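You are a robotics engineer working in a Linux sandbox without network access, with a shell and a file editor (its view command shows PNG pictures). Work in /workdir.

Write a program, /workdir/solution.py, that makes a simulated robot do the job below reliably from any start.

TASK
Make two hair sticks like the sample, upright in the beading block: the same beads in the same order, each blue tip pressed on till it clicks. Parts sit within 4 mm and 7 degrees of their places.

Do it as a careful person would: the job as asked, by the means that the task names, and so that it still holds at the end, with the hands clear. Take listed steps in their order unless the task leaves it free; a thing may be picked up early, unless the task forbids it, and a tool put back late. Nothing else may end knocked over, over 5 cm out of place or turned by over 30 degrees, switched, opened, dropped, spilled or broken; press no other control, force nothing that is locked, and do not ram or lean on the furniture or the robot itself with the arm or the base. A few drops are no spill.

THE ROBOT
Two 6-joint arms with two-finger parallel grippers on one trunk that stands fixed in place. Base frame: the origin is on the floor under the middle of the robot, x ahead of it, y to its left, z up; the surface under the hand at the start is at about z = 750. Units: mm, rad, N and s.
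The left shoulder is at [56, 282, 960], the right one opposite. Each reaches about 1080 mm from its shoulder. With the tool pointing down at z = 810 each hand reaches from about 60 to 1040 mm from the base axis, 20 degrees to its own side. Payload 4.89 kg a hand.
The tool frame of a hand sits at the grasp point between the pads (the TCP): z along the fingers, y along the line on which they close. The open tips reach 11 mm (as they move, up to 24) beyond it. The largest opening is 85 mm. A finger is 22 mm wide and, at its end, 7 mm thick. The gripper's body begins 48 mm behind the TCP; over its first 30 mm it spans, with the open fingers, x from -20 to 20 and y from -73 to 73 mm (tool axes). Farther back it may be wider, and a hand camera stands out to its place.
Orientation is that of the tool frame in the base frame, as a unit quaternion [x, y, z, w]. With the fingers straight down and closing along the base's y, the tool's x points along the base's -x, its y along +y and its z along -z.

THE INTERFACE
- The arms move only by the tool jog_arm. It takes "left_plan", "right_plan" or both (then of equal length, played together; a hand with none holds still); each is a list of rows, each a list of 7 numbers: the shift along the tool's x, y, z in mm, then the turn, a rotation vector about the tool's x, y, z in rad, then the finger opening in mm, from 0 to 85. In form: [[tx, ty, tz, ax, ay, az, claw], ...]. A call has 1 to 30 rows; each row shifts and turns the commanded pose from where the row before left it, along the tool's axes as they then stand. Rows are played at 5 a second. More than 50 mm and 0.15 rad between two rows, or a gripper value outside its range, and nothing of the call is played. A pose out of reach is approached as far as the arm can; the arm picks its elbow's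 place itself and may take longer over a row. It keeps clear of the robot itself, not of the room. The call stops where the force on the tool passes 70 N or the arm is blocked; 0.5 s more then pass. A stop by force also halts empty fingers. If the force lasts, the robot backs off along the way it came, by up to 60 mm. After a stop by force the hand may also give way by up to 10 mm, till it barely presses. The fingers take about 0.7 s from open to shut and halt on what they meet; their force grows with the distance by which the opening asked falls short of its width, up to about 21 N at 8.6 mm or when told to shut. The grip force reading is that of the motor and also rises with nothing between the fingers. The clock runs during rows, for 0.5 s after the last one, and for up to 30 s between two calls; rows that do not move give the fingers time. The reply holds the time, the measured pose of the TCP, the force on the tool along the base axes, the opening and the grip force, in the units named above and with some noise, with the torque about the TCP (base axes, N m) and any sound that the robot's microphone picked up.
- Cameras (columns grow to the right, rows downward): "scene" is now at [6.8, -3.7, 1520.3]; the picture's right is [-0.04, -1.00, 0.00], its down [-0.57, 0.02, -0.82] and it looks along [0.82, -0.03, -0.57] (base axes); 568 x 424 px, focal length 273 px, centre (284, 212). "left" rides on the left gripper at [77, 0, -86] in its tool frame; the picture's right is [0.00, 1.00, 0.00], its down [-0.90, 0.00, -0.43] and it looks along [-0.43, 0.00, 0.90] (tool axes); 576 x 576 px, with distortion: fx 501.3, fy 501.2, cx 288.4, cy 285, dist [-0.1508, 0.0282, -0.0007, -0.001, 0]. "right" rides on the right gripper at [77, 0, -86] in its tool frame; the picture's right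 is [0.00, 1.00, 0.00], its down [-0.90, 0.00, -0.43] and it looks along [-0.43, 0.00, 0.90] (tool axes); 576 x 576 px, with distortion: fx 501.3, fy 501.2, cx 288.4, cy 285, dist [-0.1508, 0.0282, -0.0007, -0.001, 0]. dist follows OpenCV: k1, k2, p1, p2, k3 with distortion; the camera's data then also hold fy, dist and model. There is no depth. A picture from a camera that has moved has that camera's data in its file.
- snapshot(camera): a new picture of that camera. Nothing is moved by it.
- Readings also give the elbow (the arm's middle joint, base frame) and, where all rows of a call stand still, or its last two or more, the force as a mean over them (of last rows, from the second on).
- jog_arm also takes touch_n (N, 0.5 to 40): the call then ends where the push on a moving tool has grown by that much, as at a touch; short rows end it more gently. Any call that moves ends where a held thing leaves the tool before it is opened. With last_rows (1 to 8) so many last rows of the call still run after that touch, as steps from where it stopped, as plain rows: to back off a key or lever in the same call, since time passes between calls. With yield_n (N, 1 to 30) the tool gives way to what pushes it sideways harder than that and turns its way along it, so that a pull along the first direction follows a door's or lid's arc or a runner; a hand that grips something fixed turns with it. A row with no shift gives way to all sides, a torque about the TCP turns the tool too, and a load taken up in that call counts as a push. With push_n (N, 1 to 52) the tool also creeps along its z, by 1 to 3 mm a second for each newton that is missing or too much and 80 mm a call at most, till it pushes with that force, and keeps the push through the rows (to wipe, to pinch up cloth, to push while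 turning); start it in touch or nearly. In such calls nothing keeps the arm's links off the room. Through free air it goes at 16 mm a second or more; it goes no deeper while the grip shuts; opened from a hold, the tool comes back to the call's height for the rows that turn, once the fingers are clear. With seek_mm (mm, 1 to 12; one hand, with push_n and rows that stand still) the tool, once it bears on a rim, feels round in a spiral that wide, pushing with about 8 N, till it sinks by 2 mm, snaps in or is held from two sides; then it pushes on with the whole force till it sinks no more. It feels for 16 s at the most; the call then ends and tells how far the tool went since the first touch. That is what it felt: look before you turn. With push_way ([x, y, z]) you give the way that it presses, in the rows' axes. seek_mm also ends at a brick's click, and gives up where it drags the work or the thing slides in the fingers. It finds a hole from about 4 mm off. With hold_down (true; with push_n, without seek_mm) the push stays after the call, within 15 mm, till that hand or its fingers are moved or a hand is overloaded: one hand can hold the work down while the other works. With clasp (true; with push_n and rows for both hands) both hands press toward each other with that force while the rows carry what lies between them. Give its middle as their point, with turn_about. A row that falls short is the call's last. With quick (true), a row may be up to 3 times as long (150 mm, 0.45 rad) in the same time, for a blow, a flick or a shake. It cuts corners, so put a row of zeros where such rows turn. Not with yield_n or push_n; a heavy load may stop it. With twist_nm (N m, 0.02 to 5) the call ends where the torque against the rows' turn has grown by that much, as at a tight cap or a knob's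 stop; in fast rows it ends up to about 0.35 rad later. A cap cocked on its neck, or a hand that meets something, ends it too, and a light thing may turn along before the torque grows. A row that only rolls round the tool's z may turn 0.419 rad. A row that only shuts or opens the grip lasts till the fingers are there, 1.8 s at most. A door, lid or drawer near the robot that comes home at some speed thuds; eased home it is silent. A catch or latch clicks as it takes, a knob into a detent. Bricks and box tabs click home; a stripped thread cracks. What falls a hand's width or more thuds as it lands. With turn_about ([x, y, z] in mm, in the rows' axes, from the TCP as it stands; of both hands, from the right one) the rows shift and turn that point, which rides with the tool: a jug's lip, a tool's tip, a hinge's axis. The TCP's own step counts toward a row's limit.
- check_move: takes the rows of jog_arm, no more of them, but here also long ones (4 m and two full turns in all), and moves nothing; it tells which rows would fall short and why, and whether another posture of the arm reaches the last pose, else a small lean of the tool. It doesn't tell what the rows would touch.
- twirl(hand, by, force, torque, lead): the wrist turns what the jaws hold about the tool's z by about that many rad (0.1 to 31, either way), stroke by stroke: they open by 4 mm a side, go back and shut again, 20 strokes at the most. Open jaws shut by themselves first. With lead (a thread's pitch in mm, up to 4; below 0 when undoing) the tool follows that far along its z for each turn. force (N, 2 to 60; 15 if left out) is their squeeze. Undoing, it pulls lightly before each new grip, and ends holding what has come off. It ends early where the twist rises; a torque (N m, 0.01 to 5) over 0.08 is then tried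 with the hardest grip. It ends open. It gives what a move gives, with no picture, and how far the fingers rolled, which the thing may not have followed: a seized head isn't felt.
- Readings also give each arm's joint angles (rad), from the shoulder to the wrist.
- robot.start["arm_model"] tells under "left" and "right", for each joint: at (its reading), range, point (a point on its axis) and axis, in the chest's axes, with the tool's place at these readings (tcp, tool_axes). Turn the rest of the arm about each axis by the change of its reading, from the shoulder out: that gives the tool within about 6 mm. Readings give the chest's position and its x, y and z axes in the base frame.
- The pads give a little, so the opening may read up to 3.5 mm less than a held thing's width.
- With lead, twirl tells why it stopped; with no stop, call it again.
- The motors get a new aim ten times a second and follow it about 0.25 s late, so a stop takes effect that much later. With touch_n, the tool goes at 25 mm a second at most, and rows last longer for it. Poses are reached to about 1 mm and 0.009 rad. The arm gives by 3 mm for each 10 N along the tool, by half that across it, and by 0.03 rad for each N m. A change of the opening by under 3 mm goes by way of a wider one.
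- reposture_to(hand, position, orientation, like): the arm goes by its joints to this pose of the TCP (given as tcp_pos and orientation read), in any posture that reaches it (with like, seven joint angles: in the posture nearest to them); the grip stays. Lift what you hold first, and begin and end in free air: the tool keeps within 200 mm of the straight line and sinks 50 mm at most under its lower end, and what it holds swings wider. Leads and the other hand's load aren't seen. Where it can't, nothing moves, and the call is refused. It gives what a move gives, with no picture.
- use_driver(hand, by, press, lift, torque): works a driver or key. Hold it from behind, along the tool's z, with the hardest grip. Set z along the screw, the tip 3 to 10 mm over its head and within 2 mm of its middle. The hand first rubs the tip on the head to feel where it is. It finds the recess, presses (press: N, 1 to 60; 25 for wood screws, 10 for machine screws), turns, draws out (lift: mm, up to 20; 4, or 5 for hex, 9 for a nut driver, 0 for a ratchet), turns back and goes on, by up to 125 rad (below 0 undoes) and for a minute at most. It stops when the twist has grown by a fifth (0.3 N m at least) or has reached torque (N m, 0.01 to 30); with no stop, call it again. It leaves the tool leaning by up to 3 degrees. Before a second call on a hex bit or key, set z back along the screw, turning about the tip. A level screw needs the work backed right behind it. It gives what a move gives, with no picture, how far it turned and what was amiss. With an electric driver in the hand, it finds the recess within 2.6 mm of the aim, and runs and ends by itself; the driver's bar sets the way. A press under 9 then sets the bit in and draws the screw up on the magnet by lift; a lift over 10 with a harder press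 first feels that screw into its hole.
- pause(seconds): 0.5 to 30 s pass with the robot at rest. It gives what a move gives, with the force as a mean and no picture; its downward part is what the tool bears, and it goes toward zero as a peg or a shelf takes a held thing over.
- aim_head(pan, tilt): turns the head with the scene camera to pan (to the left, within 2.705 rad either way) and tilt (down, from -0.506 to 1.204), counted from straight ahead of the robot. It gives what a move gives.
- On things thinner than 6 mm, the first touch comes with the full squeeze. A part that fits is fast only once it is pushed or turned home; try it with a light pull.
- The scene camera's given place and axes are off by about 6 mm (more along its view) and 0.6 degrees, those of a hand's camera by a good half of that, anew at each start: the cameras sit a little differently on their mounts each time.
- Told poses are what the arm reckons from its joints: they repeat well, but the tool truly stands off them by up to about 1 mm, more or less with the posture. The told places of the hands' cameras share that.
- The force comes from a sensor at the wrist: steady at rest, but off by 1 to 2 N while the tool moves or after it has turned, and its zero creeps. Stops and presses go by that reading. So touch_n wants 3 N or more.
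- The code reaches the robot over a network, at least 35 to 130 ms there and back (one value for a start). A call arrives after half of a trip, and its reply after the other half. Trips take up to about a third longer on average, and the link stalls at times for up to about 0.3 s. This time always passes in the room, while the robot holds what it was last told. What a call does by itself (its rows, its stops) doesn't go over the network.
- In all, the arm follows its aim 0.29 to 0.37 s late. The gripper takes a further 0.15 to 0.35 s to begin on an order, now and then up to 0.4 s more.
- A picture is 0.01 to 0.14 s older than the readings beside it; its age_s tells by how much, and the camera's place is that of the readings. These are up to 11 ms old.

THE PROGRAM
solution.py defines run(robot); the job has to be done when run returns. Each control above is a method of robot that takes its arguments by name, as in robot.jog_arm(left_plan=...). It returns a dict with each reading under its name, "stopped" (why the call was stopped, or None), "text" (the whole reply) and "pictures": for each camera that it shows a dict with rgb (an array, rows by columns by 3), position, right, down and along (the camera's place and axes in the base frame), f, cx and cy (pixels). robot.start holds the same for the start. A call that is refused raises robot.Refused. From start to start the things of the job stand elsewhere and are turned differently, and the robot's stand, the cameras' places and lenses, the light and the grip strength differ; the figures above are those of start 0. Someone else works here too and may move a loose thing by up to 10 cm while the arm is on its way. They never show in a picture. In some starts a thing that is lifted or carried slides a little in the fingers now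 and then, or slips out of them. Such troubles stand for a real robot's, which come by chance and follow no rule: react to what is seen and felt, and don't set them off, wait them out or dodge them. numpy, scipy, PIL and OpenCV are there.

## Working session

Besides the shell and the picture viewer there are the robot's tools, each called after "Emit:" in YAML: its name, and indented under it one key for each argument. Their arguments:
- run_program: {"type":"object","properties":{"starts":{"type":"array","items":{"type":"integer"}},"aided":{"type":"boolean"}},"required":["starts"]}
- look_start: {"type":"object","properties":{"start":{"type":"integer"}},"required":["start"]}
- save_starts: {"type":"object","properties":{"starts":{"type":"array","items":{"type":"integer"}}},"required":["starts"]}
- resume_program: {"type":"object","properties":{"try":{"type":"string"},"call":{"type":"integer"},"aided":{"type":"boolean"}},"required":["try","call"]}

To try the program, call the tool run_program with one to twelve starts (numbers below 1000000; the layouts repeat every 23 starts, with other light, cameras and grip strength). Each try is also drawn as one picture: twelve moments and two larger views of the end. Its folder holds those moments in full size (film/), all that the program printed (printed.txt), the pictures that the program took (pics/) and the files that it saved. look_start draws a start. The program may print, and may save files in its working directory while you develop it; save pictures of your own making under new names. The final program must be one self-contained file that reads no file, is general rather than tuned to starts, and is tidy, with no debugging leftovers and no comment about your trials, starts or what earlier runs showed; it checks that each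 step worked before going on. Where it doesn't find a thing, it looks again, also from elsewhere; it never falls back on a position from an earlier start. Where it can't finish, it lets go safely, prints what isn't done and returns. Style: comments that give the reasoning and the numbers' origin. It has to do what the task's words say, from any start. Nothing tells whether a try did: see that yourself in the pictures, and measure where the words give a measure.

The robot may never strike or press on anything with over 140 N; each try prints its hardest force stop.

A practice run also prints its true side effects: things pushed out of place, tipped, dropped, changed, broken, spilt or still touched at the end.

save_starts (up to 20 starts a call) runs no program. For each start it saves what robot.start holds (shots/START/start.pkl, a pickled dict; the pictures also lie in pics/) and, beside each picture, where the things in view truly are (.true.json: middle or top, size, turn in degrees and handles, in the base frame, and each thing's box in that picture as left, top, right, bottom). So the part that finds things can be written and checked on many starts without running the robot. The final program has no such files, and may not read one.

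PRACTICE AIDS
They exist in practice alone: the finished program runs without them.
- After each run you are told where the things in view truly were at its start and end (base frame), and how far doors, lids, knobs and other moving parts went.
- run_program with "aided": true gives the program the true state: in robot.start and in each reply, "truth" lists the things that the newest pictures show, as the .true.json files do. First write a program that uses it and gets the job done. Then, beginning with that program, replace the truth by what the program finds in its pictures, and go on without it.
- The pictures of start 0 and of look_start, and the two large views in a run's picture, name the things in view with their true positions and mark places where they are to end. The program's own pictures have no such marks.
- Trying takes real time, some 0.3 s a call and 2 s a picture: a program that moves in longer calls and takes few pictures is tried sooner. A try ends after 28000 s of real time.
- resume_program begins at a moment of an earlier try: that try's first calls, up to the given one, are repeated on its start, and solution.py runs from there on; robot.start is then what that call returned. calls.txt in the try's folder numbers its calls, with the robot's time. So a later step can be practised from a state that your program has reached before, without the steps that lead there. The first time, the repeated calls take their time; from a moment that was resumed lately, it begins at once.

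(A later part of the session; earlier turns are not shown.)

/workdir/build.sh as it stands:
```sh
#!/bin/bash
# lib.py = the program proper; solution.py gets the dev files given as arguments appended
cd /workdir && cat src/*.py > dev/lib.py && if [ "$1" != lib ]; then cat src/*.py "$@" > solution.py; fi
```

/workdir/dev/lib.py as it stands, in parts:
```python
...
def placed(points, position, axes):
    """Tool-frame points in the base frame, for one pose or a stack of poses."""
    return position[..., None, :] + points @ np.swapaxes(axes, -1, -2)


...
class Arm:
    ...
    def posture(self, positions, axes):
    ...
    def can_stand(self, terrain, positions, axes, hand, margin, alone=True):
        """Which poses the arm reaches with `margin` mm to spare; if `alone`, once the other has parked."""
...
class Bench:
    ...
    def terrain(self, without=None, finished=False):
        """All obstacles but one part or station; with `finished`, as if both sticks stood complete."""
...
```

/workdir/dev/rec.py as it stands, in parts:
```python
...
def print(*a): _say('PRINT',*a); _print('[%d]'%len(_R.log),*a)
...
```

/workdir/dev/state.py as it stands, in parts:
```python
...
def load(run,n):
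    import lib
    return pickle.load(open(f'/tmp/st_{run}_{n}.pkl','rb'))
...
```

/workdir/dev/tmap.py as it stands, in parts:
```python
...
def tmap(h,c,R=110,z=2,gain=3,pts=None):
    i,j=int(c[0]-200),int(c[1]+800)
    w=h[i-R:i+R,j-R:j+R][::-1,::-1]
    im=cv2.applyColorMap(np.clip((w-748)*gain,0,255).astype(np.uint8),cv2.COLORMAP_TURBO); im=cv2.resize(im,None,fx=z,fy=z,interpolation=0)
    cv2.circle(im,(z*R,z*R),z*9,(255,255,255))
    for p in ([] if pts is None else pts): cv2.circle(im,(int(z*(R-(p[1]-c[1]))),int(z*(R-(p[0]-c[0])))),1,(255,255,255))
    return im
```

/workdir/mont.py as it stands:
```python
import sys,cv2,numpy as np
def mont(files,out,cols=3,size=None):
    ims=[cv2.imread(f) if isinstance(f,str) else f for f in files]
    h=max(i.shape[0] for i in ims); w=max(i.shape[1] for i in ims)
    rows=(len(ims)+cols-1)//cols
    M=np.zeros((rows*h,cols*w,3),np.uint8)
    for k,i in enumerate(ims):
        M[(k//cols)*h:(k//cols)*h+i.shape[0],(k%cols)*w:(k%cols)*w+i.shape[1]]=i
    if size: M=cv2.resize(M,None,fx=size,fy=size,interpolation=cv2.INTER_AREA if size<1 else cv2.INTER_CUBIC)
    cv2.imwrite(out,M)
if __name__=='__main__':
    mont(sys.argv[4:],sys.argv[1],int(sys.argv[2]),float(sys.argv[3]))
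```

```bash
cd /workdir; cat src/g_arm.py src/h_plan.py
```

```text
# ---------------------------------------------------------------------------
# The arms
# ---------------------------------------------------------------------------
# Link lengths, from robot.start["arm_model"].
UPPER_ARM, FOREARM, WRIST_OFFSET, WRIST_LINK, HAND_LENGTH = 425.0, 392.0, 134.0, 100.0, 242.0
STRETCH_LIMIT = UPPER_ARM + FOREARM - 8  # leaves the elbow bent by 16 degrees
ROLL_LIMIT = 3.0  # the last joint ends at 3.054
ROW_SHIFT, ROW_TURN = 30.0, 0.13  # a row may shift by 50 and turn by 0.15


@dataclass
class Posture:
    """How an arm stands for a stack of tool poses."""
    reachable: np.ndarray
    stretch: np.ndarray  # distance from the shoulder to the first wrist joint
    roll: np.ndarray  # angle of the last joint
    balls: np.ndarray  # centres of balls that enclose the arm, from the fingers to the elbow

    # The forearm's housing reaches some 85 mm past the first wrist joint.
    RADII = np.array([55, 80, 30, 60, 65, 65, 90, 65, 65, 65, 80])
    BEYOND_HAND = slice(5, 9)


class Arm:
    """One arm with its hand and camera."""

    def __init__(self, robot, name):
        self.robot, self.name = robot, name
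        self.side = 1 if name == "left" else -1
        self.shoulder = np.add(robot.start["chest position"], robot.start["arm_model"][name]["point"][0])
        self.other = None
        self.mount = np.zeros(6)  # see View.set_mount
        self.balance = np.ones(3)  # gains that take out the camera's colour cast
        self.held = None  # the Part in the fingers, in the tool frame
        self.read(robot.start)
        self.aim = self.position, self.axes  # rows count from the commanded pose
        self.claw = min(self.gap, OPEN)

    def read(self, reply):
        self.reply = reply
        self.position = np.array(reply[self.name + "_tcp_pos"], float)
        self.axes = Rotation.from_quat(reply[self.name + "_orientation"]).as_matrix()
        self.force = np.array(reply[self.name + "_ft_force"], float)
        self.gap = reply[self.name + "_finger_gap"]
        self.roll = reply[self.name + "_joint angles"][-1]

    @property
    def shut(self):
        """Whether the fingers have closed on nothing; even the 5 mm pin keeps them farther apart."""
        return self.gap < 1.4

    def look(self):
        picture = self.robot.snapshot(camera=self.name)["pictures"][self.name]
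        return View(picture, self)

    # Kinematics and clearance, for stacks of poses.

    def wrist(self, positions, pointing):
        """The wrist's centre, the normal of the arm's plane and the wrist link's direction."""
        centre = positions - HAND_LENGTH * pointing
        out = centre - self.shoulder
        aside = np.arcsin(np.minimum(WRIST_OFFSET / norm(out[..., :2]), 1))
        normal = heading(np.arctan2(out[..., 1], out[..., 0]) + self.side * aside + np.pi / 2)
        return centre, normal, np.cross(across(pointing, normal), normal)

    def posture(self, positions, axes):
        x, z = axes[..., 0], axes[..., 2]
        centre, normal, link = self.wrist(positions, z)
        inner = centre - WRIST_LINK * link
        outer = inner + self.side * WRIST_OFFSET * normal
        stretch = norm(outer - self.shoulder)
        line = unit(outer - self.shoulder)
        along = (stretch ** 2 + UPPER_ARM ** 2 - FOREARM ** 2) / (2 * stretch)
        rise = np.sqrt(np.maximum(UPPER_ARM ** 2 - along ** 2, 0))
        elbow = self.shoulder + along[..., None] * line + rise[..., None] * across(UP, line)
        roll = np.arctan2(self.side * dot(np.cross(link, x), z), -dot(link, x))
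        # The wrist is singular where the tool points along the plane's normal.
        reachable = ((stretch < STRETCH_LIMIT) & (stretch > 220) & (abs(roll) < ROLL_LIMIT)
                     & (abs(dot(z, normal)) < np.cos(20 * DEG)))
        balls = [positions - 15 * z, positions - 70 * z, positions + 82 * x - 97 * z, positions - 160 * z,
                 centre, inner] + [outer + t * (elbow - outer) for t in (0, 0.25, 0.5, 0.75, 1)]
        return Posture(reachable, stretch, roll, np.stack(balls, -2))

    def rolled(self, positions, pointing, roll):
        """The tool axes that go with a direction of the fingers and an angle of the last joint."""
        link = self.wrist(positions, pointing)[2]
        roll = np.asarray(roll)[..., None]
        x = self.side * np.sin(roll) * np.cross(pointing, link) - np.cos(roll) * link
        return np.stack([x, np.cross(pointing, x), pointing], -1)

    def can_stand(self, terrain, positions, axes, hand, margin, alone=True):
        """Which poses the arm reaches with `margin` mm to spare; if `alone`, once the other has parked."""
        posture = self.posture(positions, axes)
        others = self.other.posture(*(self.other.parking if alone else self.other.aim)).balls
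        apart = norm(posture.balls[:, :, None] - others) - Posture.RADII[:, None] - Posture.RADII
        good = posture.reachable & (apart.min((1, 2)) > margin)
        dip, round_about = grid(np.array([25, 50, 70, 88]) * DEG, np.arange(0, 360, 24) * DEG)
        underside = heading(round_about) * np.cos(dip)[:, None] - UP * np.sin(dip)[:, None]
        links = Posture.BEYOND_HAND
        for some in np.array_split(np.flatnonzero(good), good.sum() // 300 + 1):  # bounds the memory
            arm = posture.balls[some, links, None] + Posture.RADII[links, None, None] * underside
            room = np.minimum(terrain.headroom(placed(hand, positions[some], axes[some]), margin).min(1),
                              terrain.headroom(arm, 12).min((1, 2)))
            good[some] = room > margin / 2
        return good

    # Moving.

    def play(self, poses, **options):
        """Move through poses, one to a row. Returns why the arm stopped early, or None."""
        for first in range(0, len(poses), 30):
            rows = []
            position, axes = self.aim
            for to_position, to_axes in poses[first:first + 30]:
                row = [*(axes.T @ (to_position - position)), *rotvec(axes.T @ to_axes), self.claw]
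                rows.append([float(value) for value in row])
                position, axes = to_position, to_axes
            try:
                self.read(self.robot.jog_arm(**{self.name + "_plan": rows}, **options))
            except self.robot.Refused as refusal:
                raise Setback(f"a move was refused: {refusal}") from refusal
            if self.reply["stopped"]:
                self.aim = self.position, self.axes
                return self.reply["stopped"]
            self.aim = position, axes
        return None

    def line(self, position, axes=None, step=20.0, **options):
        """Move straight to a pose, `step` mm to a row. Returns as play does."""
        start, start_axes = self.aim
        swing = np.zeros(3) if axes is None else rotvec(start_axes.T @ axes)
        rows = int(max(norm(position - start) / step, norm(swing) / ROW_TURN)) + 1
        return self.play([(start + (position - start) * t, start_axes @ turn(swing * t))
                          for t in np.arange(1, rows + 1) / rows], **options)

    def settle(self, rows=1):
        """Stand still, so that the lagging arm arrives and a picture fits its readings."""
        self.play([self.aim] * rows)

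    def set_claw(self, opening):
        self.claw = float(opening)
        self.settle(2)

    def sweep(self, corners, spacing):
        """Poses along straight legs between corners (position, finger direction, roll).

        The last joint's angle is interpolated rather than the orientation, so
        the wrist takes the way round that stays within its range. Each leg
        ends with a still row, or the lagging arm would cut the corner.
        """
        legs = []
        for (p0, z0, roll0), (p1, z1, roll1) in zip(corners, corners[1:]):
            # Moving sideways swings the arm, and the tool with it: 1 rad in 350 mm at the most.
            swing = abs(roll1 - roll0) + 1.3 * np.arccos(np.clip(z0 @ z1, -1, 1)) + norm(p1 - p0) / 350
            rows = int(max(norm(p1 - p0) / spacing, swing / ROW_TURN * ROW_SHIFT / spacing)) + 1
            t = np.minimum(np.arange(1, rows + 2) / rows, 1)[:, None]
            positions = p0 + (p1 - p0) * t
            legs.append((positions, self.rolled(positions, unit(z0 + (z1 - z0) * t),
                                                roll0 + (roll1 - roll0) * t[:, 0])))
        return np.concatenate([p for p, _ in legs]), np.concatenate([a for _, a in legs])

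    def ways(self, position, axes):
        """Ways to a pose as lists of corners, the short and low ones first."""
        ends = [(p, a[:, 2], float(self.posture(p, a).roll)) for p, a in (self.aim, (position, axes))]
        ways = [ends]
        levels = np.arange(min(ends[0][0][2], position[2]), 1100, 45)
        for level, back, back_at_end, rise in itertools.product(levels, (0, 70, 160), (0, 70, 160), (0, 1)):
            # Drawing back toward the shoulder gains reach, and room to turn the hand in.
            sides = []
            for (p, z, roll), pull in zip(ends, (back, back_at_end)):
                high = at_height(p, max(level, p[2]))
                sides.append([(high if rise else p, z, roll),
                              (high + pull * across(self.shoulder - p, UP), z, roll)])
            ways.append([ends[0], *sides[0], *sides[1][::-1], ends[1]])
        ways = [[b for a, b in zip([None] + way, way) if a is None or norm(b[0] - a[0]) > 0 or b[1] is not a[1]]
                for way in ways]
        return sorted(ways, key=lambda way: sum(norm(b[0] - a[0]) for a, b in zip(way, way[1:])))

    @property
    def bulk(self):
        """Points on the hand and on what it holds."""
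        return np.concatenate([hand_points(self.gap)] + ([self.held.surface[::5]] if self.held else []))

    def get_clear(self, terrain):
        """Rise out of a tight spot. At the edge of the reach, draw back along the fingers instead."""
        position, axes = self.aim
        poses = []
        while len(poses) < 12 and not self.can_stand(terrain, position[None], axes[None], self.bulk, 4)[0]:
            steps = position + 12 * np.array([UP, -axes[:, 2], -across(axes[:, 2], UP)])
            reachable = self.posture(steps, np.array([axes] * 3)).reachable
            if not reachable.any():
                break
            position = steps[np.argmax(reachable)]
            poses.append((position, axes))
        self.play(poses)

    def is_free(self, terrain, corners, hand, margins):
        """Whether a way is free. Its ends may lie close to things; the margins grow away from them."""
        positions, turns = self.sweep(corners, 10)
        if not self.posture(positions, turns).reachable.all():
            return False
        distances, plumb = [], []
        for position, axes in (self.aim, (positions[-1], turns[-1])):
            way, swing = positions - position, abs(turns - axes).max((1, 2))
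            distances.append(norm(way) + 100 * swing)
            plumb.append((norm(way[:, :2]) < 0.5) & (way[:, 2] > 0) & (swing < 0.01))
        zones = np.where(np.any(plumb, 0), -1, np.digitize(np.min(distances, 0), (20, 60)))
        return all(self.can_stand(terrain, positions[zones == zone][::stride], turns[zones == zone][::stride],
                                  hand, margin, alone=False).all()
                   for stride in (5, 1) for zone, margin in enumerate(margins))

    def travel(self, terrain, position, axes, claw=None):
        """Go to a pose through free air, by a roomy way if there is one.

        To keep the hand slim on the way, the fingers close first or open last.
        """
        self.get_clear(terrain)
        if claw is not None and claw < self.claw:
            self.set_claw(claw)
        hand = self.bulk
        for margins, corners in itertools.product(((3, 12, 24), (1, 6, 8)), self.ways(position, axes)):
            if self.is_free(terrain, corners, hand, margins):
                break
        else:
            raise Setback(f"the {self.name} arm has no free way to {position.round()}")
        stopped = self.play(list(zip(*self.sweep(corners, ROW_SHIFT))))
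        if stopped or norm(self.position - position) > 4:
            self.aim = self.position, self.axes
            raise Setback(f"the {self.name} arm did not arrive: {stopped or 'it fell short'}")
        # Each arrival scatters by half a mm. Following a third of it removes only the lasting part.
        self.aim = position + (self.position - position) / 3, axes @ turn(rotvec(axes.T @ self.axes) / 3)
        if claw is not None and claw > self.claw:
            self.set_claw(claw)

    @property
    def parking(self):
        """A pose in front of the shoulder, high above the table and out of the other arm's way."""
        position = self.shoulder + (400, 0, 130)
        return position, self.rolled(position, unit([0.3, 0, -1]), np.clip(self.roll, -2.8, 2.8))

    @property
    def parked(self):
        return norm(self.position - self.parking[0]) < 5

    def outlooks(self, terrain, target, distance, axes, spread=0.0):
        """Of a stack of tool axes, those with which the camera can face a target, and the tool's positions.

        With a spread each has three positions, that far round the line of sight.
        """
        ring = heading(np.array([30, 150, 270]) * DEG) * spread if spread else np.zeros((1, 3))
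        positions = placed(-CAMERA_PLACE - (distance * UP - ring) @ CAMERA_AXES, target, axes)
        for k in range(len(ring)):
            good = self.can_stand(terrain, positions[:, k], axes, hand_points(OPEN, 25), 14)
            positions, axes = positions[good], axes[good]
        return positions, axes

    def viewpoint(self, terrain, target, distance, spread, wanted=-UP):
        """Where best to take three pictures of a target, looking along `wanted`: (cost, positions, axes)."""
        facing, lean = grid(np.arange(0, 360, 10) * DEG, np.arange(-54, 67, 8) * DEG)
        positions, axes = self.outlooks(terrain, target, distance, tool_axes(heading(facing), lean), spread)
        if not len(axes):
            return np.inf, None, None
        cameras = positions + (axes @ CAMERA_PLACE)[:, None]
        sight = target + unit(cameras - target)[:, :, None] * np.arange(28, distance, 4.0)[:, None]
        blocked = (terrain.headroom(sight, 12).min(2) < 0).sum(1)
        cost = (4 * np.arccos(np.clip(axes @ CAMERA_AXES[2] @ wanted, -1, 1)) ** 2 + blocked
                + self.effort(positions[:, 0], axes))
        best = np.argmin(cost)
        return cost[best], positions[best], axes[best]

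    def effort(self, positions, axes):
        """A small cost for poses that need a long roll of the wrist, or lie near the joints' limits."""
        posture = self.posture(positions, axes)
        return (0.1 * abs(posture.roll - self.roll) + np.maximum(abs(posture.roll) - 2.6, 0)
                + np.maximum(posture.stretch - 740, 0) / 120)


# ---------------------------------------------------------------------------
# Choosing how to hold a thing, and how to put it in place
# ---------------------------------------------------------------------------
@dataclass
class Station:
    """A hole of the block, with what stands in it."""
    hole: np.ndarray
    built: list = field(default_factory=list)  # kinds, from the stick up
    name: str = ""
    in_doubt: bool = False  # the next part was brought here, and may or may not be in place

    @property
    def beads(self):
        return [kind for kind in self.built if kind in BEADS]

    @property
    def mouth(self):
        """Where the next thing's lower end begins to go in or on."""
        return at_height(self.hole, PIN_Z if self.built else BLOCK_Z)

    @property
    def depth(self):
        """How far down it goes from there."""
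        return PIN_Z - STACK_Z - sum(kind.length for kind in self.beads) if self.built else HOLE_DEPTH


@dataclass
class Grasp:
    arm: Arm
    position: np.ndarray
    axes: np.ndarray
    opening: float
    width: float
    held: Part  # in the tool frame
    final: bool  # whether the part can go in place as it is then held

    LIFT = 36.0

    @property
    def above(self):
        return self.position + self.LIFT * across(UP, self.axes[:, 1])


@dataclass
class Delivery:
    axes: np.ndarray
    lookouts: np.ndarray  # two tool positions from which the mouth is seen past the fingers
    depth: float  # how far the hand can follow the thing down


def in_tool(part, position, axes):
    return Part(part.kind, (part.centre - position) @ axes, part.axis @ axes)


def righted(axes, held):
    """The tool axes nearest to the given ones that bring a held part upright."""
    axis = axes @ held.axis
    return turn(unit(np.cross(axis, UP)) * np.arccos(np.clip(axis[..., 2:], -1, 1))) @ axes


def over(mouth, axes, held):
    """The tool's position with the held part's lower end at a mouth."""
    return mouth - axes @ held.at(-held.kind.length / 2)


def plan_delivery(arm, terrain, station, held):
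    """From which side to bring a held part to a station; None if it cannot be done."""
    if abs(held.axis[1]) > 0.5:  # held by its ends
        return None
    lean = np.arctan2(held.axis[0], -held.axis[2])
    closing = heading(np.arange(0, 360, 6) * DEG)
    axes = righted(tool_axes(closing, np.full(len(closing), lean)), held)
    start = over(station.mouth, axes, held)
    # The flatter the hand lies, the farther it must draw back to have the mouth in the picture, clear of the fingers.
    back = 20 + 150 * max(-lean - 46 * DEG, 0) if held.kind is STICK else 36 + 75 * max(lean - 38 * DEG, 0)
    behind = start + 14 * UP - back * across(axes[..., 2], UP)
    lookouts = np.stack([behind + 30 * closing, behind - 30 * closing], 1)
    hand = hand_points(2 * held.kind.radius, 2 * held.kind.radius + SLACK)
    good = np.all([arm.can_stand(terrain, position, axes, hand, 8)
                   for position in (lookouts[:, 0], lookouts[:, 1], start + 14 * UP, start)], 0)
    depths = np.linspace(0, station.depth + 3, 9)
    free = np.cumprod([arm.can_stand(terrain, start - depth * UP, axes, hand, 8) for depth in depths[1:]], 0)
    depth = depths[free.sum(0)]
    cost = arm.effort(start + 14 * UP, axes) - depth / 25
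    cost[~good | (depth < min(station.depth, 40 if held.kind is STICK else 16))] = np.inf
    best = np.argmin(cost)
    return Delivery(axes[best], lookouts[best], depth[best]) if cost[best] < np.inf else None


def grips(part):
    """Tool axes for gripping a part, and the lean at which each then holds it upright (NaN: by its ends)."""
    round_it = circle(np.zeros(3), part.axis, 1.0, 48)[:-1]
    if abs(part.axis[2]) < 0.99:  # the two level directions must be among them
        level = unit(np.cross(part.axis, UP))
        round_it = turn(np.outer(np.arange(0, 360, 7.5) * DEG, part.axis)) @ level
    closing = np.concatenate([round_it] + [[part.axis, -part.axis]] * (part.kind is not STICK))
    which, lean = grid(np.flatnonzero(abs(closing[:, 2]) < np.sin(32 * DEG)), np.arange(-46, 47, 4) * DEG)
    axes = tool_axes(closing[which], lean)
    axis = part.axis @ axes
    if part.kind in BEADS:  # either end may be on top
        axis *= np.where(axis[:, 2:] > 0, -1, 1)
    return axes, axis, np.where(abs(axis[:, 1]) > 0.5, np.nan, np.arctan2(axis[:, 0], -axis[:, 2]))


def plan_grasp(arms, terrain, part, station, station_terrain):
    """The best way to take a part, or None. If need be it is one that only serves to set it down anew."""
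    variants = [(part, part.kind.grip)]
    if part.kind is STICK:  # by the shaft or the pin
        variants += [(part, height) for height in (0, 40, -25, 60, -50)]
    else:  # a little askew; the pads will square it up
        variants += [(replace(part, axis=unit(axis)), part.kind.grip) for axis in circle(part.axis, part.axis, 0.18, 6)[1:]]
    for variant, height in variants:
        if grasp := best_grasp(arms, terrain, variant, height, station, station_terrain):
            return grasp
    return None


def best_grasp(arms, terrain, part, height, station, station_terrain):
    """The best grasp of a part at a height above its centre, or None."""
    kind, spot = part.kind, part.at(height)
    axes, held_axes, upright_lean = grips(part)
    by_ends = np.isnan(upright_lean)
    widths = np.where(by_ends, kind.length, 2 * np.interp(height, *kind.profile.T))
    # A stick goes in with the camera under the hand, where it sees the point. At 38 degrees
    # the other way the camera looks right down a bead's bore, and measures its place best.
    ideal, least, most = np.array((-46, -58, -40) if kind is STICK else (38, 20, 66)) * DEG
    final = (upright_lean > least) & (upright_lean < most) & (height == kind.grip)
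    base_cost = (np.where(final, 5 * (upright_lean - ideal) ** 2, 4.0) + 1.5 * by_ends + 3 * abs(axes[:, 2, 1])
                 + ~final * (1 + axes[:, 2, 2]))

    # A leaning pad reaches down to a low part with one corner only. Take as much of the pad as there is room for.
    cost, positions, openings = np.full(len(axes), np.inf), np.zeros((len(axes), 3)), np.zeros(len(axes))
    for width, (slack, margin, tightness) in itertools.product(set(widths), ((SLACK, 3, 0), (8, 2, 0.5), (5, 1, 1.5))):
        some = np.flatnonzero(widths == width)
        tips = np.concatenate([box_points(hand_boxes(width + gap)[0], 3) for gap in (0, slack)])
        offsets = placed(tips, np.zeros(3), axes[some]).astype(np.float32)
        for inset, corner in itertools.product((6, 4.5, 3.5, 2.8, 2.2), (0, 0.5, 1)):
            on_pad = np.zeros((len(some), 3)) + (0, 0, finger_reach(width) - inset)
            on_pad[:, 0] = -np.sign(axes[some, 2, 0]) * corner * (PAD_HALF_WIDTH - inset - 0.5)
            tool = np.where(by_ends[some, None], part.centre, spot) - dot(axes[some], on_pad[:, None])
            price = base_cost[some] + tightness + 8 / inset ** 2 + 0.1 * corner
            better = price < cost[some]
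            better[better] = terrain.headroom(offsets[better] + tool[better, None], margin).min(1) > 0.7
            for table, value in ((cost, price), (positions, tool), (openings, np.full(len(some), width + slack))):
                table[some[better]] = value[better]

    options = []
    for arm, opening, (margin, tightness) in itertools.product(arms, set(openings) - {0}, ((6, 0), (2, 1.5))):
        some = np.flatnonzero(openings == opening)
        some = some[arm.can_stand(terrain, positions[some], axes[some], hand_points(opening, fingertips=False), margin)]
        above = positions[some] + Grasp.LIFT * across(UP, axes[some, :, 1])
        some = some[arm.can_stand(terrain, above, axes[some], hand_points(opening), margin)]
        prices = cost[some] + tightness + arm.effort(positions[some], axes[some]) + 0.3 * arm.parked
        options += [(price + extra, arm, k, extra == 0 and final[k])
                    for price, k in zip(prices, some) for extra in (0, 4)]

    deliverable = {}
    for _, arm, k, direct in sorted(options, key=lambda option: option[0]):
        held = replace(in_tool(part, positions[k], axes[k]), axis=held_axes[k])
        key = arm, np.round(upright_lean[k] / (2 * DEG))
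        if direct and key not in deliverable:
            deliverable[key] = plan_delivery(arm, station_terrain, station, held) is not None
        if not direct or deliverable[key]:
            return Grasp(arm, positions[k], axes[k], openings[k], widths[k], held, direct)
    return None


def plan_set_down(arm, terrain, spots):
    """A pose that leaves the held part at one of some free spots, well placed for the next grip."""
    held = arm.held
    facing, lean = grid(np.arange(0, 360, 10) * DEG, np.arange(-46, 47, 2) * DEG)
    axes = tool_axes(heading(facing), lean)
    axis = axes @ held.axis
    tilt = np.arccos(np.clip(abs(axis[:, 2]) if held.kind in BEADS else axis[:, 2], -1, 1)) / DEG
    centre_height = held.kind.extent(axis, -UP)
    fingers = placed(box_points(hand_boxes(arm.gap)[0], 40) - held.centre, np.zeros(3), axes)
    drop = np.maximum(1 - fingers[..., 2].min(1) - centre_height, 0)
    for spot in spots:
        # Standing is best. A lying thing is gripped from its upper end, so that end should face the arm.
        lying = 2.5 + abs(tilt - 90) / 5 - axis @ across(arm.shoulder - spot, UP)
        positions = spot + (centre_height + drop)[:, None] * UP - axes @ held.centre
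        cost = (lying if held.kind is STICK else np.minimum(lying, tilt / 6)) + drop / 1.5 + arm.effort(positions, axes)
        good = (arm.can_stand(terrain, positions, axes, hand_points(arm.gap + SLACK, fingertips=False), 4)
                & arm.can_stand(terrain, positions + Grasp.LIFT * UP, axes, arm.bulk, 4)
                & (terrain.headroom(placed(held.surface[::5], positions, axes), 8).min(1) > -0.5)
                & (cost < cost.min() + 1.2))
        if good.any():
            best = np.flatnonzero(good)[np.argmin(cost[good])]
            return positions[best], axes[best]
    raise Setback(f"there is no free spot for the {held.kind.name}")
```

```bash
cd /workdir; cat src/i_bench.py; cat dev/rec.py dev/tr.sh dev/ed.py
```

```text
# ---------------------------------------------------------------------------
# What is where on the table
# ---------------------------------------------------------------------------
# The jig as boxes round the block's centre: ranges away from the robot and along the block, and the top.
JIG = ([((-160, 90), (-230, 230), BOARD_Z), ((-30, 30), (-70, 70), BLOCK_Z),
        ((-39, 39), (-21, 21), BOARD_Z + 10), ((-21, 21), (-79, 79), BOARD_Z + 10)]  # cleats
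       + [((x - 13, x + 13), (y - 4.5, y + 4.5), BOARD_Z + 17) for x in (-130, -83) for y in (-1, 49)])  # rests
SAFE_Z = 965.0  # nothing stands taller than a finished stick on its stand
UNSEEN_Z = 870.0  # what no picture covers is taken to be as tall as a cup
# Where the cameras look, relative to the block, and from how far.
OVERVIEW = [(-330, 400, 600), (-40, 300, 450), (-350, 0, 600), (-110, 0, 420), (50, 30, 370),
            (-40, -280, 450), (-330, -400, 600)]


class Bench:
    """The robot's knowledge of the table, and the looking that keeps it fresh."""

    def __init__(self, robot):
        self.arms = left, right = Arm(robot, "left"), Arm(robot, "right")
        left.other, right.other = right, left
        self.stations = []
        self.loose = []  # parts seen lying about; some may prove to be look-alikes
        self.let_downs = []  # supposed parts that a close look did not bear out
        self.clutter = np.zeros((0, 3))  # points on all other things
        self.unseen = np.ones(Terrain.SHAPE, bool)
        self.sample = None  # the centre of the sample's tip
        self.jig = Terrain(TABLE_Z)
        self.setbacks = 0  # since the last step that went well

    @property
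    def holder(self):
        return next((arm for arm in self.arms if arm.held), None)

    def on_jig(self, away, along, z=TABLE_Z):
        """Base-frame points from coordinates round the block's centre."""
        right, left = (station.hole for station in self.stations)
        lengthwise = across(left - right, UP)
        return (at_height((left + right) / 2, z) + np.multiply.outer(along, lengthwise)
                + np.multiply.outer(away, np.cross(lengthwise, UP)))

    def terrain(self, without=None, finished=False):
        """All obstacles but one part or station; with `finished`, as if both sticks stood complete."""
        if self.sample is None:
            return Terrain(SAFE_Z)
        terrain = Terrain(np.maximum(self.jig.heights, self.unseen * UNSEEN_Z))
        terrain.scatter(self.clutter, 1)
        # Glass and cloth show up only in patches, so tall things get a wide berth.
        strange = (self.clutter[:, 2] > BLOCK_Z) & (norm((self.clutter - self.sample)[:, :2]) > 45)
        terrain.scatter(self.clutter[strange], 15)
        terrain.add(self.sample, self.sample[2] + 12, 14)
        for part in self.loose:
            if part is not without and part.credit > 0.2 and not (finished and part.kind is STICK):
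                terrain.add(part.surface, part.top, 1)
        for station in self.stations:
            full = finished or station.in_doubt or TIP in station.built
            if station is not without and (station.built or full):
                terrain.add(station.hole, PIN_Z + 16 * full, 8)
                terrain.add(station.hole, PIN_Z - (8 if full else station.depth), 13 + 5 * finished)
        return terrain

    def park(self, arm):
        if not arm.parked:
            arm.travel(self.terrain(), *arm.parking)

    def photograph(self, target, distance, spread, wanted=-UP):
        """Three pictures of a target, by the arm that is better placed; from farther off where need be."""
        terrain = self.terrain()
        if self.setbacks:  # look from elsewhere, and from another side each time
            wanted = unit(wanted + 0.3 * heading(2.4 * self.setbacks))
        options = []
        for farther in (1, 1.3, 1.7):
            for arm in self.arms:
                cost, positions, axes = arm.viewpoint(terrain, target, distance * farther, spread * farther, wanted)
                cost += 0.3 * arm.parked + 2 * (farther - 1) - arm.side * target[1] / 600
                options.append((cost, arm, positions, axes))
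            cost, arm, positions, axes = min(options, key=lambda option: option[0])
            if cost < 1:
                break
        if positions is None:
            raise Setback(f"no camera can get a view of {target.round()}")
        self.park(arm.other)
        views = []
        for position in positions:
            arm.travel(terrain, position, axes, OPEN)
            views.append(arm.look())
        return views

    # The first look round.

    def find_block(self):
        """The block's holes, roughly, from high above the table."""
        for x, y in itertools.product((620, 720, 480), (60, -200, 300)):
            arm = self.arms[y < 0]
            self.park(arm.other)
            arm.travel(self.terrain(), np.array([x, y, 1060.0]), tool_axes(np.array([0.0, 1, 0]), 0), OPEN)
            holes = see_holes(arm.look())
            if holes is not None:
                return holes
        raise Setback("the beading block is not to be seen")

    def calibrate(self, arm, middle):
        """Calibrate an arm's camera by rolling it about its line of sight to the block. Returns the holes."""
        terrain = self.terrain()
        outward = across(middle - arm.shoulder, UP)
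        swerve, slant, roll = grid(np.array([-30, 0, 30]) * DEG, np.arange(14, 45, 10) * DEG, np.arange(0, 360, 15) * DEG)
        sight = np.sin(slant)[:, None] * (turn(np.outer(swerve, UP)) @ outward) - np.outer(np.cos(slant), UP)
        right = across(heading(roll), sight)
        choices = np.stack([right, np.cross(sight, right), sight], -1) @ CAMERA_AXES
        poses = []
        for distance, count in ((330, 4), (460, 2)):  # two distances tell a turned camera from a shifted one
            positions, axes = arm.outlooks(terrain, middle, distance + 15 * self.setbacks, choices)
            rolls = arm.posture(positions[:, 0], axes).roll
            for wanted in np.linspace(-2.4, 2.4, count) * count / 4 if len(axes) else []:
                best = np.argmin(abs(rolls - wanted) + 3 * (axes @ CAMERA_AXES[2])[:, 2])
                poses.append((rolls[best], positions[best, 0], axes[best]))
        self.park(arm.other)
        seen = []
        for _, position, axes in sorted(poses, key=lambda pose: pose[0]):
            arm.travel(terrain, position, axes, OPEN)
            view = arm.look()
            holes = see_holes(view)
            if holes is not None:
                seen.append((view, holes))
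        if len(seen) < 3:
            raise Setback(f"the {arm.name} camera does not see the block's holes well")
        mount, holes, misfit = solve_mount(seen)
        if misfit > 0.5:
            raise Setback(f"the {arm.name} camera's pictures of the block do not agree")
        wood = np.median([view.colours(np.linspace(*holes, 12)[2:-2], 2) for view, _ in seen], (0, 1))
        arm.mount, arm.balance = mount, arm.balance * LIGHT_WOOD * wood[1] / wood
        return holes

    def set_up(self):
        middle = self.find_block().mean(0)
        holes = np.mean([self.calibrate(arm, middle) for arm in self.arms], 0)
        self.stations = [Station(at_height(hole, BLOCK_Z), name=f"the {side} hair stick")
                         for hole, side in zip(holes, ("right", "left"))]
        for away, along, top in JIG:
            self.jig.add(self.on_jig(*grid(away, along)), top)

    def mark_seen(self, views):
        x, y = np.indices(Terrain.SHAPE)[:, ::10, ::10] + Terrain.CORNER[:, None, None] + 5
        table = np.stack([x, y, np.full_like(x, TABLE_Z)], -1)
        self.unseen &= ~np.all([view.shows(table) for view in views], 0).repeat(10, 0).repeat(10, 1)

    def cover(self, target, distance):
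        views = self.photograph(target, distance, 35)
        self.take_stock(views, BEADS + [TIP, STICK])
        self.clutter = np.concatenate([self.clutter, relief(views, self.jig, SAFE_Z)])
        self.mark_seen(views)

    def survey(self):
        """Photograph the table round the block: the loose parts, and all that is in the way."""
        for away, along, distance in OVERVIEW[::-1]:
            self.cover(self.on_jig(away, along), distance)
        # The fingers hide two corners of each picture; fill in what they hid on and round the board.
        work_area = self.on_jig(*grid(np.arange(-250, 151, 25), np.arange(-350, 351, 25)))
        for _ in range(4):
            gaps = work_area[self.unseen[self.jig.cells(work_area)]]
            if len(gaps):
                self.cover(gaps[np.argmax((norm(gaps[:, None] - gaps) < 120).sum(1))], 370)
        self.unclutter()

    def find_sample(self):
        """The sample has the only tip that stands high up. It is sought over the board's quarters, then beyond."""
        for along, away in itertools.product((130, -130, 330, -330), (40, -160)):
            views = self.photograph(self.on_jig(away, along, STACK_Z), 330, 35)
            tips = [fit_upright_tip([view for view in views if view.shows(spot)] or views, spot)
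                    for spot in sightings(TIP, views, STACK_Z + 10, SAFE_Z)]
            if any(tip.genuine for tip in tips):
                self.sample = max(tips, key=lambda tip: tip.promise).centre
                return
        raise Setback("the sample is not to be seen")

    def side_views(self, top):
        """Pictures of an upright stick's upper half."""
        return self.photograph(top - 30 * UP, 210, 25, unit(across(top, UP) - 0.6 * UP))

    def read_sample(self):
        """The sample's beads from the collar up."""
        tip, beads = read_stick(self.side_views(self.sample), self.sample)
        if abs(tip.bottom - sum(kind.length for kind in beads) - STACK_Z) > 4:
            raise Setback("the sample's beads are not all to be made out")
        self.sample = tip.centre
        return beads

    # Keeping track of the loose parts.

    def take_stock(self, views, kinds):
        """Note what may be loose parts in pictures from afar."""
        for kind in kinds:
            for part in loose_parts(kind, views, self.jig, False):
                if kind is not STICK:  # from afar its height is vague: slide it along the line of sight to the ground
                    sight = part.centre - np.mean([view.place for view in views], 0)
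                    part.centre = part.centre - sight / sight[2] * np.clip(self.room_under(part), -12, 12)
                self.note(part)

    def note(self, part):
        """Keep the best sighting of each thing, but none of what has twice proved to be no part."""
        same = [other for other in self.loose if other.overlaps(part)]
        if (part.credit > 0.15 and all(other.promise < part.promise for other in same)
                and sum(other.overlaps(part) for other in self.let_downs) < 2):
            self.loose = [other for other in self.loose if other not in same] + [part]

    def room_under(self, part):
        return self.jig.headroom(at_height(part.centre, part.bottom), 1)

    def look_round(self, place, kind, distance=370, wanted=-UP):
        self.take_stock(self.photograph(at_height(place, TABLE_Z), distance, 35, wanted), [kind])

    def unclutter(self):
        """Forget the points that matching found on parts; their own shapes stand in for them."""
        for part in self.loose:
            if part.credit > 0.2:
                distance = KDTree(part.surface[:, :2]).query(self.clutter[:, :2])[0]
                self.clutter = self.clutter[(distance > 9) | (self.clutter[:, 2] > part.top + 9)]

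    def examine(self, guess):
        """Look closely where a part should be. Returns it as it now lies, or None."""
        kind = guess.kind
        try:
            views = self.photograph(guess.at(kind.grip / 2), 240 if kind is STICK else 185, 42)
        finally:  # even if it cannot be looked at, the next try goes to another guess
            self.loose.remove(guess)
        parts = [part for part in loose_parts(kind, views, self.jig, True)
                 if part.genuine and part.bottom > TABLE_Z - 4 and -9 < self.jig.headroom(part.surface, 1).min() < 14]
        part = max((part for part in parts if part.overlaps(guess)), key=lambda part: part.clarity, default=None)
        for seen in parts:
            self.note(seen)
        if part is None:
            self.let_downs.append(guess)
            if guess.promise > 0.5:  # it was there, so it has been moved or has rolled off
                self.look_round(guess.centre, kind)
            return None
        if kind is not STICK and (abs(part.axis[2]) if kind in BEADS else part.axis[2]) > np.cos(11 * DEG):
            part.axis = UP  # so nearly upright that it must stand on its face
        room = self.room_under(part)
        if abs(room) < 2.5:  # it rests on the ground, whose height is known better than its own
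            part.centre = part.centre - room * UP
        self.map_surroundings(part, views)
        return part

    def map_surroundings(self, part, views):
        """Replace what is known of a part's neighbourhood by what close pictures show."""
        def close(points):
            return (norm((points - part.centre)[:, :2]) < 55) & np.all([view.shows(points) for view in views], 0)

        if self.setbacks:  # a false or stale sighting may be what is in the way
            neighbours = [other for other in self.loose if other is not part and close(other.surface).any()]
            self.loose = [other for other in self.loose if other not in neighbours]
            self.take_stock(views, dict.fromkeys(other.kind for other in neighbours))
        self.loose = [other for other in self.loose if not other.overlaps(part)] + [part]
        self.mark_seen(views)
        fresh = relief(views, self.jig, BLOCK_Z + 10)
        stale = close(self.clutter) & (self.clutter[:, 2] < BLOCK_Z)
        self.clutter = np.concatenate([self.clutter[~stale], fresh[fresh[:, 2] < BLOCK_Z]])
        self.unclutter()

    def locate(self, kind):
        """A loose part of a kind, freshly measured. If none is where it was, the table is searched anew."""
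        searches = [(self.on_jig(away, along), kind, distance, unit([0, slant, -1]))
                    for slant in (0, 0.35, -0.35)  # from above, then from both sides
                    for away, along, distance in sorted(OVERVIEW, key=lambda view: view[2])]
        while searches:
            guesses = [part for part in self.loose if part.kind is kind]
            if not guesses:
                self.look_round(*searches.pop(0))
                continue
            guess = max(guesses, key=lambda part: part.promise)
            if kind is STICK:  # the one beside the block goes first, while nothing stands in the hand's way
                guess = min(guesses, key=lambda part: (part.promise < guess.promise / 4,
                                                       norm(part.centre - self.on_jig(0, 0))))
            if part := self.examine(guess):
                return part
        raise Missing(f"no loose {kind.name} is to be seen")

    def free_spots(self, arm, terrain):
        """Roomy places on the board to set a thing down, the nearest to an arm first."""
        spots = self.on_jig(*grid(np.arange(-135, -20, 15), np.arange(-205, 206, 15)), BOARD_Z)
        room = cv2.distanceTransform((terrain.heights < BOARD_Z + 1).astype(np.uint8), cv2.DIST_L2, 5)
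        room = room[terrain.cells(spots)]
        order = np.argsort(norm(spots - arm.position) / 12 + norm(spots - arm.shoulder) / 12 - np.minimum(room, 55))
        return spots[order[room[order] > 28]][::3]




# ---- development recorder and tracer (not part of the final program)
import pickle as _pickle, time as _time, traceback as _tb, sys as _sys
np.set_printoptions(precision=2,suppress=True,linewidth=200)
_T=[]
def _say(*a): _T.append('[%d] '%len(_R.log)+' '.join(str(x) for x in a))
_N={'red bead':'barrel bead','white bead':'disc bead','green bead':'round bead','yellow bead':'small bead','blue tip':'pointed tip','stick':'hair stick'}
def _err(x):
    e=next((e for e in _R.log[::-1] if e[0]=='snapshot'),None)
    if not e or not e[3].get('truth'): return ''
    t=e[3]['truth']; t=t.get('things',[]) if isinstance(t,dict) else t; c,a=x.centre,x.axis
    if norm(c)<200: arm=[m for m in _ARMS if m.name==e[2]['camera']][0]; c,a=arm.position+arm.axes@c,arm.axes@a
    t=[y for y in t if y['name']==_N.get(x.kind.name) and 'centre' in y]
    if not t: return ''
    y=min(t,key=lambda y:norm(c-y['centre'])); return f" ERR={(c-y['centre']).round(1)} tilt {np.degrees(np.arccos(np.clip(a[2],-1,1))):.0f}/{y.get('tilt')}"
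_ARMS=[]; _ai=Arm.__init__
def _ai2(s,*a): _ai(s,*a); _ARMS.append(s)
Arm.__init__=_ai2
def _f(x):
    if isinstance(x,Part): return f'{x.kind.name} c={x.centre} a={x.axis} cl={x.clarity:.2f} cr={x.credit:.2f}'+_err(x)
    if isinstance(x,Grasp): return f'{x.arm.name} p={x.position} z={x.axes[:,2]} y={x.axes[:,1]} open={x.opening} final={x.final} held={x.held.centre} {x.held.axis}'
    if isinstance(x,Delivery): return f'z={x.axes[:,2]} depth={x.depth:.0f}'
    if isinstance(x,Kind): return x.name
    if isinstance(x,(tuple,list)): return '('+'; '.join(_f(y) for y in x)+')'
    return f'{x:.2f}' if isinstance(x,float) else str(x)
def _trace(owner,name,extra=None):
    f=owner[name] if isinstance(owner,dict) else getattr(owner,name)
    def g(*a,**k):
        t=_time.process_time()
        try: r=f(*a,**k)
        except Setback as e: _say(name,'SETBACK',e); raise
        _say(name,_f(r),extra(*a) if extra else '','%.1fs'%(_time.process_time()-t)); return r
    if isinstance(owner,dict): owner[name]=g
    else: setattr(owner,name,g)
for _n in 'plan_grasp fit_held fit_pin sight_mouth read_stick solve_mount set_down line_up fit_upright_tip has_arrived slide_in press_home refind'.split(): _trace(globals(),_n)
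_trace(globals(),'lower',lambda a,*r:f'F={a.force} stopped={a.reply["stopped"]}')
_p0=take_hold
def take_hold(*a):
    g=_p0(*a); _say('pick',f'gap={g.arm.gap} held={g.arm.held.centre}'); return g
_print=print
def print(*a): _say('PRINT',*a); _print('[%d]'%len(_R.log),*a)
_trace(Bench,'examine',lambda b,g:'guess '+_f(g))
_trace(Bench,'survey',lambda b:'\n   '+'\n   '.join(_f(p) for p in b.loose))
_pg=plan_grasp; _dumps=[]
def plan_grasp(arms,terrain,part,station,st):
    g=_pg(arms,terrain,part,station,st)
    if (g is None or not g.final) and len(_dumps)<8:
        _dumps.append(1); np.savez_compressed('plan%d.npz'%len(_R.log),h=terrain.heights,sh=st.heights,kind=part.kind.name,c=part.centre,a=part.axis,hole=station.hole,built=[k.name for k in station.built])
    return g
class Rec:
    def __init__(s,robot):
        s._r=robot; s.start=robot.start; s.Refused=robot.Refused; s.log=[]
    def __getattr__(s,n):
        f=getattr(s._r,n)
        def g(**k):
            d=f(**k); fr=_sys._getframe(1); st=[]
            while fr and fr.f_code.co_name!='run': st.append(fr.f_code.co_name); fr=fr.f_back
            s.log.append((n,'/'.join(x for x in st[::-1] if x!='g'),k,{a:b if a!='pictures' else {c:{u:v for u,v in p.items() if u!='rgb'} for c,p in b.items()} for a,b in d.items()}))
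            if d.get('stopped') and 'touch' not in d['stopped']: _say('STOPPED',s.log[-1][1],d['stopped'])
            if 'heard' in d.get('text',''): _say('HEARD',s.log[-1][1],[l for l in d['text'].splitlines() if 'heard' in l])
            return d
        return g
_run=run
def run(robot):
    global _R
    _R=robot=Rec(robot); t=_time.process_time(); w=_time.strftime('%H:%M')
    try: _run(robot)
    except BaseException: print(_tb.format_exc()[-1500:])
    finally:
        print('calls',len(robot.log),'cpu %.0f'%(_time.process_time()-t),w,_time.strftime('%H:%M'))
        open('trace.txt','w').write('\n'.join(_T)+'\n')
        _pickle.dump((robot.log,{a:b for a,b in robot.start.items() if a!='pictures'},{a.name:(a.mount,a.balance) for a in _ARMS}),open('log.pkl','wb'))
#!/bin/bash
# tr.sh RUN from to [grep]
grep '^\[' /workdir/runs/$1/trace.txt | sed 's/ guess.*//; s/  */ /g; s/ [0-9.]*s$//; s/\(\.[0-9]\)[0-9]\( [-0-9. ]*\] a=\)/\1\2/; s/ (left hand).*//; s/ (right hand).*//; s/insist\///' | awk -F'[][]' -v a=$2 -v b=$3 '$2>=a && $2<=b' | grep -E "${4:-.}" | cut -c1-${W:-190}
def sub(f,a,b):
    p='/workdir/src/'+f if not f.startswith('/') else f
    s=open(p).read(); assert s.count(a)==1,(f,s.count(a),a[:60]); open(p,'w').write(s.replace(a,b))
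def between(f,a,z,b):
    p='/workdir/src/'+f if not f.startswith('/') else f
    s=open(p).read(); assert s.count(a)==1,(f,s.count(a),a[:60]); i=s.index(a); j=s.index(z,i) if z else len(s); open(p,'w').write(s[:i]+b+s[j:])
```

```bash
cd /workdir; cat dev/state.py dev/replay.py dev/show.py dev/crops.py dev/tmap.py; ls /tmp/*.pkl; ls runs | tail -30
```

```text
# state.py RUN N : replay to call N and store the bench in /tmp/st_RUN_N.pkl ; load(run,n) gives it back with the current lib
import sys,pickle,os
sys.path.insert(0,'/workdir/dev'); sys.path.insert(0,'/workdir')
def load(run,n):
    import lib
    return pickle.load(open(f'/tmp/st_{run}_{n}.pkl','rb'))
if __name__=='__main__':
    from replay import replay
    M,fr=replay('/workdir/runs/'+sys.argv[1],int(sys.argv[2])); b=fr['run'].get('bench') or fr['insist']['bench']
    for a in b.arms: a.robot=None; a.reply=None
    pickle.dump(b,open(f'/tmp/st_{sys.argv[1]}_{sys.argv[2]}.pkl','wb'))
# replays a recorded run offline up to a call; returns the program's module and the live frames
import sys,pickle,json,glob,os,cv2,types,re,numpy as np
np.set_printoptions(precision=2,suppress=True,linewidth=200)
class Stop(BaseException): pass
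def pictures(run):
    return sorted((f for f in glob.glob(f'{run}/pics/*.png') if not os.path.basename(f).startswith('000_')),key=lambda f:int(os.path.basename(f).split('_')[0]))
def picture(f):
    j=json.load(open(f[:-4]+'.json')); j['rgb']=cv2.imread(f)[:,:,::-1]; return j
def replay(run,upto):
    log,start=pickle.load(open(f'{run}/log.pkl','rb'))[:2]; files=iter(pictures(run))
    src=open(f'{run}/solution.py').read().replace('except BaseException:','except Exception:'); os.chdir('/tmp')
    M=types.ModuleType('lib'); sys.modules['lib']=M; exec(compile(src,f'{run}/solution.py','exec'),M.__dict__)
    out={}
    class R:
        Refused=type('Refused',(Exception,),{}); n=0
        def __getattr__(s,name):
            def g(**k):
                if s.n>=min(upto,len(log)):
                    fr=sys._getframe(1)
                    while fr: out.setdefault(fr.f_code.co_name,dict(fr.f_locals)); fr=fr.f_back
                    raise Stop
                e=log[s.n]; s.n+=1; assert e[0]==name,(s.n,e[0],name); d=dict(e[3])
                if name=='snapshot': d['pictures']={k['camera']:{**picture(next(files)),**d.get('pictures',{}).get(k['camera'],{})}}
                return d
            return g
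    r=R(); r.start=start
    try: M.run(r)
    except Stop: pass
    return M,out

def getview(S,run,n):
    """View of the snapshot at or before call n, with the mount found in that run."""
    log=pickle.load(open(run+'/log.pkl','rb')); extra=log[2] if len(log)>2 else None; log=log[0]
    snaps={k+1:f for k,f in zip([k for k,e in enumerate(log) if e[0]=='snapshot'],pictures(run))}
    n=max(k for k in snaps if k<=n); e=log[n-1]; h=e[2]['camera']; d=next(x[3] for x in log[:n][::-1] if x[0]!='snapshot' and h+'_plan' in x[2])
    if extra: m,b=extra[h]
    else:
        ms=re.findall(r'solve_mount \(\[([^\]]*)\]',open(run+'/trace.txt').read()); m=np.array(ms[h=='right'].split(),float); b=np.ones(3)
    v=S.View({**picture(snaps[n]),**e[3].get('pictures',{}).get(h,{})},types.SimpleNamespace(balance=b,mount=m,gap=d[h+'_finger_gap'],position=np.array(d[h+'_tcp_pos']),held=None))
    v.truth=e[3].get('truth'); return v
# show.py RUN from to : calls with pose, force ; pics: show.py RUN pics n1 n2 ... (call numbers of snapshots)
import sys; sys.path.insert(0,'/workdir/dev'); sys.path.insert(0,'/workdir')
from replay import *
from mont import mont
run=glob.glob(f'/workdir/runs/{sys.argv[1]}')[0]; log=pickle.load(open(run+'/log.pkl','rb'))[0]
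snaps={n+1:f for n,f in zip([n for n,e in enumerate(log) if e[0]=='snapshot'],pictures(run))}
if sys.argv[2]=='pics':
    z=float(sys.argv[3]); ims=[]
    for n in map(int,sys.argv[4:]):
        n=max(k for k in snaps if k<=n); im=cv2.resize(cv2.imread(snaps[n]),None,fx=z,fy=z,interpolation=cv2.INTER_AREA); cv2.putText(im,str(n),(3,14),0,.5,(0,255,255)); ims.append(im)
    mont(ims,'/tmp/m.png',min(len(ims),int(2.7/z)))
else:
    for n in range(int(sys.argv[2]),min(int(sys.argv[3]),len(log))+1):
        name,tag,k,d=log[n-1]
        if name=='snapshot': print(n,'snap',k['camera']); continue
        h='left' if 'left_plan' in k else 'right'
        print(n,'%.0f'%d['time'],'/'.join(tag.split('/')[-3:-1]),h[0],len(k.get(h+'_plan',[])),d[h+'_tcp_pos'],'F',d[h+'_ft_force'],'gap',d[h+'_finger_gap'],d['stopped'] or '',[l for l in d['text'].splitlines() if not re.match(r'(left|right|time|chest|head)',l)] or '')
import sys; sys.path.insert(0,'/workdir/dev'); sys.path.insert(0,'/workdir')
from replay import *
import lib as S
from mont import mont
ims=[]
for a in sys.argv[1:]:
    run,n=a.split(':'); v=getview(S,glob.glob('/workdir/runs/'+run)[0],int(n)); im=(255*(v.rgb.clip(0,255)/255)**.7).astype(np.uint8)[290:460,188:388,::-1]; im=cv2.resize(im,None,fx=2,fy=2); cv2.putText(im,a,(3,14),0,.5,(0,255,255)); ims.append(im)
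mont(ims,'/tmp/m.png',4)
import sys,numpy as np,cv2
sys.path.insert(0,'/workdir')
from mont import mont
def tmap(h,c,R=110,z=2,gain=3,pts=None):
    i,j=int(c[0]-200),int(c[1]+800)
    w=h[i-R:i+R,j-R:j+R][::-1,::-1]
    im=cv2.applyColorMap(np.clip((w-748)*gain,0,255).astype(np.uint8),cv2.COLORMAP_TURBO); im=cv2.resize(im,None,fx=z,fy=z,interpolation=0)
    cv2.circle(im,(z*R,z*R),z*9,(255,255,255))
    for p in ([] if pts is None else pts): cv2.circle(im,(int(z*(R-(p[1]-c[1]))),int(z*(R-(p[0]-c[0])))),1,(255,255,255))
    return im
/tmp/b.pkl
/tmp/fits.pkl
/tmp/log.pkl
/tmp/st_015_start12_262.pkl
/tmp/st_015_start20_402.pkl
/tmp/st_015_start5_119.pkl
009_start19
009_start21
009_start9
010_start9
011_start0
011_start9
012_start0
012_start9
013_start0
013_start1
013_start10
013_start20
013_start7
013_start9
014_start0
014_start1
014_start10
014_start20
014_start7
014_start9
015_start11
015_start12
015_start2
015_start20
015_start3
015_start4
015_start5
015_start6
015_start7
015_start8
```

View /workdir/start0/pics/000_scene.png

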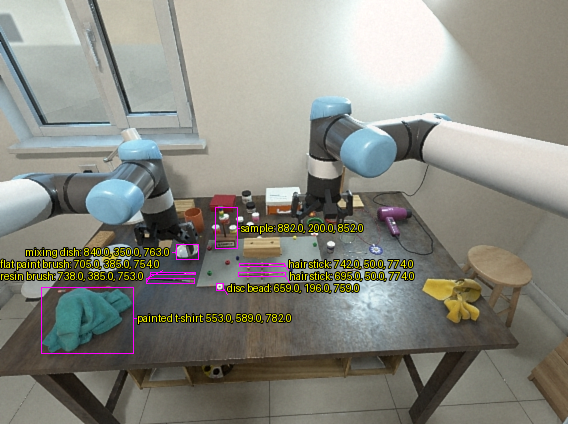

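```bash
cd /workdir; ./build.sh lib; cat > /tmp/a.py <<'E'
import sys; sys.path.insert(0,'/workdir/dev'); sys.path.insert(0,'/workdir')
from state import load
from lib import *
from tmap import tmap
np.set_printoptions(precision=2,suppress=True,linewidth=200)
b=load('015_start12',262)
arm=b.holder; print(arm.name,arm.aim,arm.roll,arm.shoulder,arm.gap)
T=b.terrain()
p,a=arm.aim
print(arm.posture(p,a).stretch)
for d in ([0,0,12],[-12,0,0],[0,12,0],[0,-12,0],-12*a[:,2]):
    q=p+d; print(d,arm.posture(q,a).stretch,[arm.can_stand(T,q[None],a[None],arm.bulk,m)[0] for m in (1,4,6,8)])
cv2.imwrite('/tmp/t.png',tmap(T.heights,p,150,2,2,placed(arm.bulk,p,a)))
E
python3 /tmp/a.py; python3 dev/show.py 015_start12 250 266
```

```text
left (array([907.93, 130.71, 821.92]), array([[-0.36, -0.92, -0.18],
       [-0.82,  0.4 , -0.4 ],
       [ 0.44,  0.  , -0.9 ]])) 1.192 [ 60.  419.9 959.9] 14.0
807.9172517596464
[0, 0, 12] 809.4289735172539 [np.False_, np.False_, np.False_, np.False_]
[-12, 0, 0] 796.1337794075868 [np.True_, np.True_, np.True_, np.True_]
[0, 12, 0] 805.6215868221013 [np.True_, np.True_, np.True_, np.True_]
[0, -12, 0] 810.368235981898 [np.False_, np.False_, np.False_, np.False_]
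[ 2.1   4.82 10.79] 810.3950819136275 [np.False_, np.False_, np.False_, np.False_]
250 561 photograph/travel l 25 [818.9, 158.2, 967.0] F [-0.3, 0.8, -0.6] gap 84.8  
251 snap left
252 563 photograph/travel l 6 [925.6, 219.8, 967.3] F [-0.3, 1.0, 0.0] gap 84.8  
253 snap left
254 565 photograph/travel l 6 [925.8, 96.0, 968.4] F [-0.2, 1.0, -0.5] gap 84.8  
255 snap left
256 575 set_claw/settle l 2 [925.8, 96.1, 968.2] F [0.1, 1.7, -0.2] gap 27.2  
257 579 take_hold/travel l 17 [908.2, 130.5, 821.8] F [0.6, -0.9, 1.6] gap 27.2  
258 snap left
259 582 take_hold/line l 8 [908.3, 130.6, 791.3] F [0.2, 0.1, 0.1] gap 27.2  
260 584 take_hold/line l 5 [908.2, 130.5, 786.0] F [-0.1, 0.1, 0.3] gap 27.2  
261 585 set_claw/settle l 2 [908.2, 130.5, 786.0] F [-0.2, 0.1, 0.3] gap 14.0  
262 587 pick/line l 4 [908.6, 130.5, 822.0] F [-0.4, -0.1, -0.5] gap 14.0  
263 snap left
264 snap left
265 snap left
266 snap left
```

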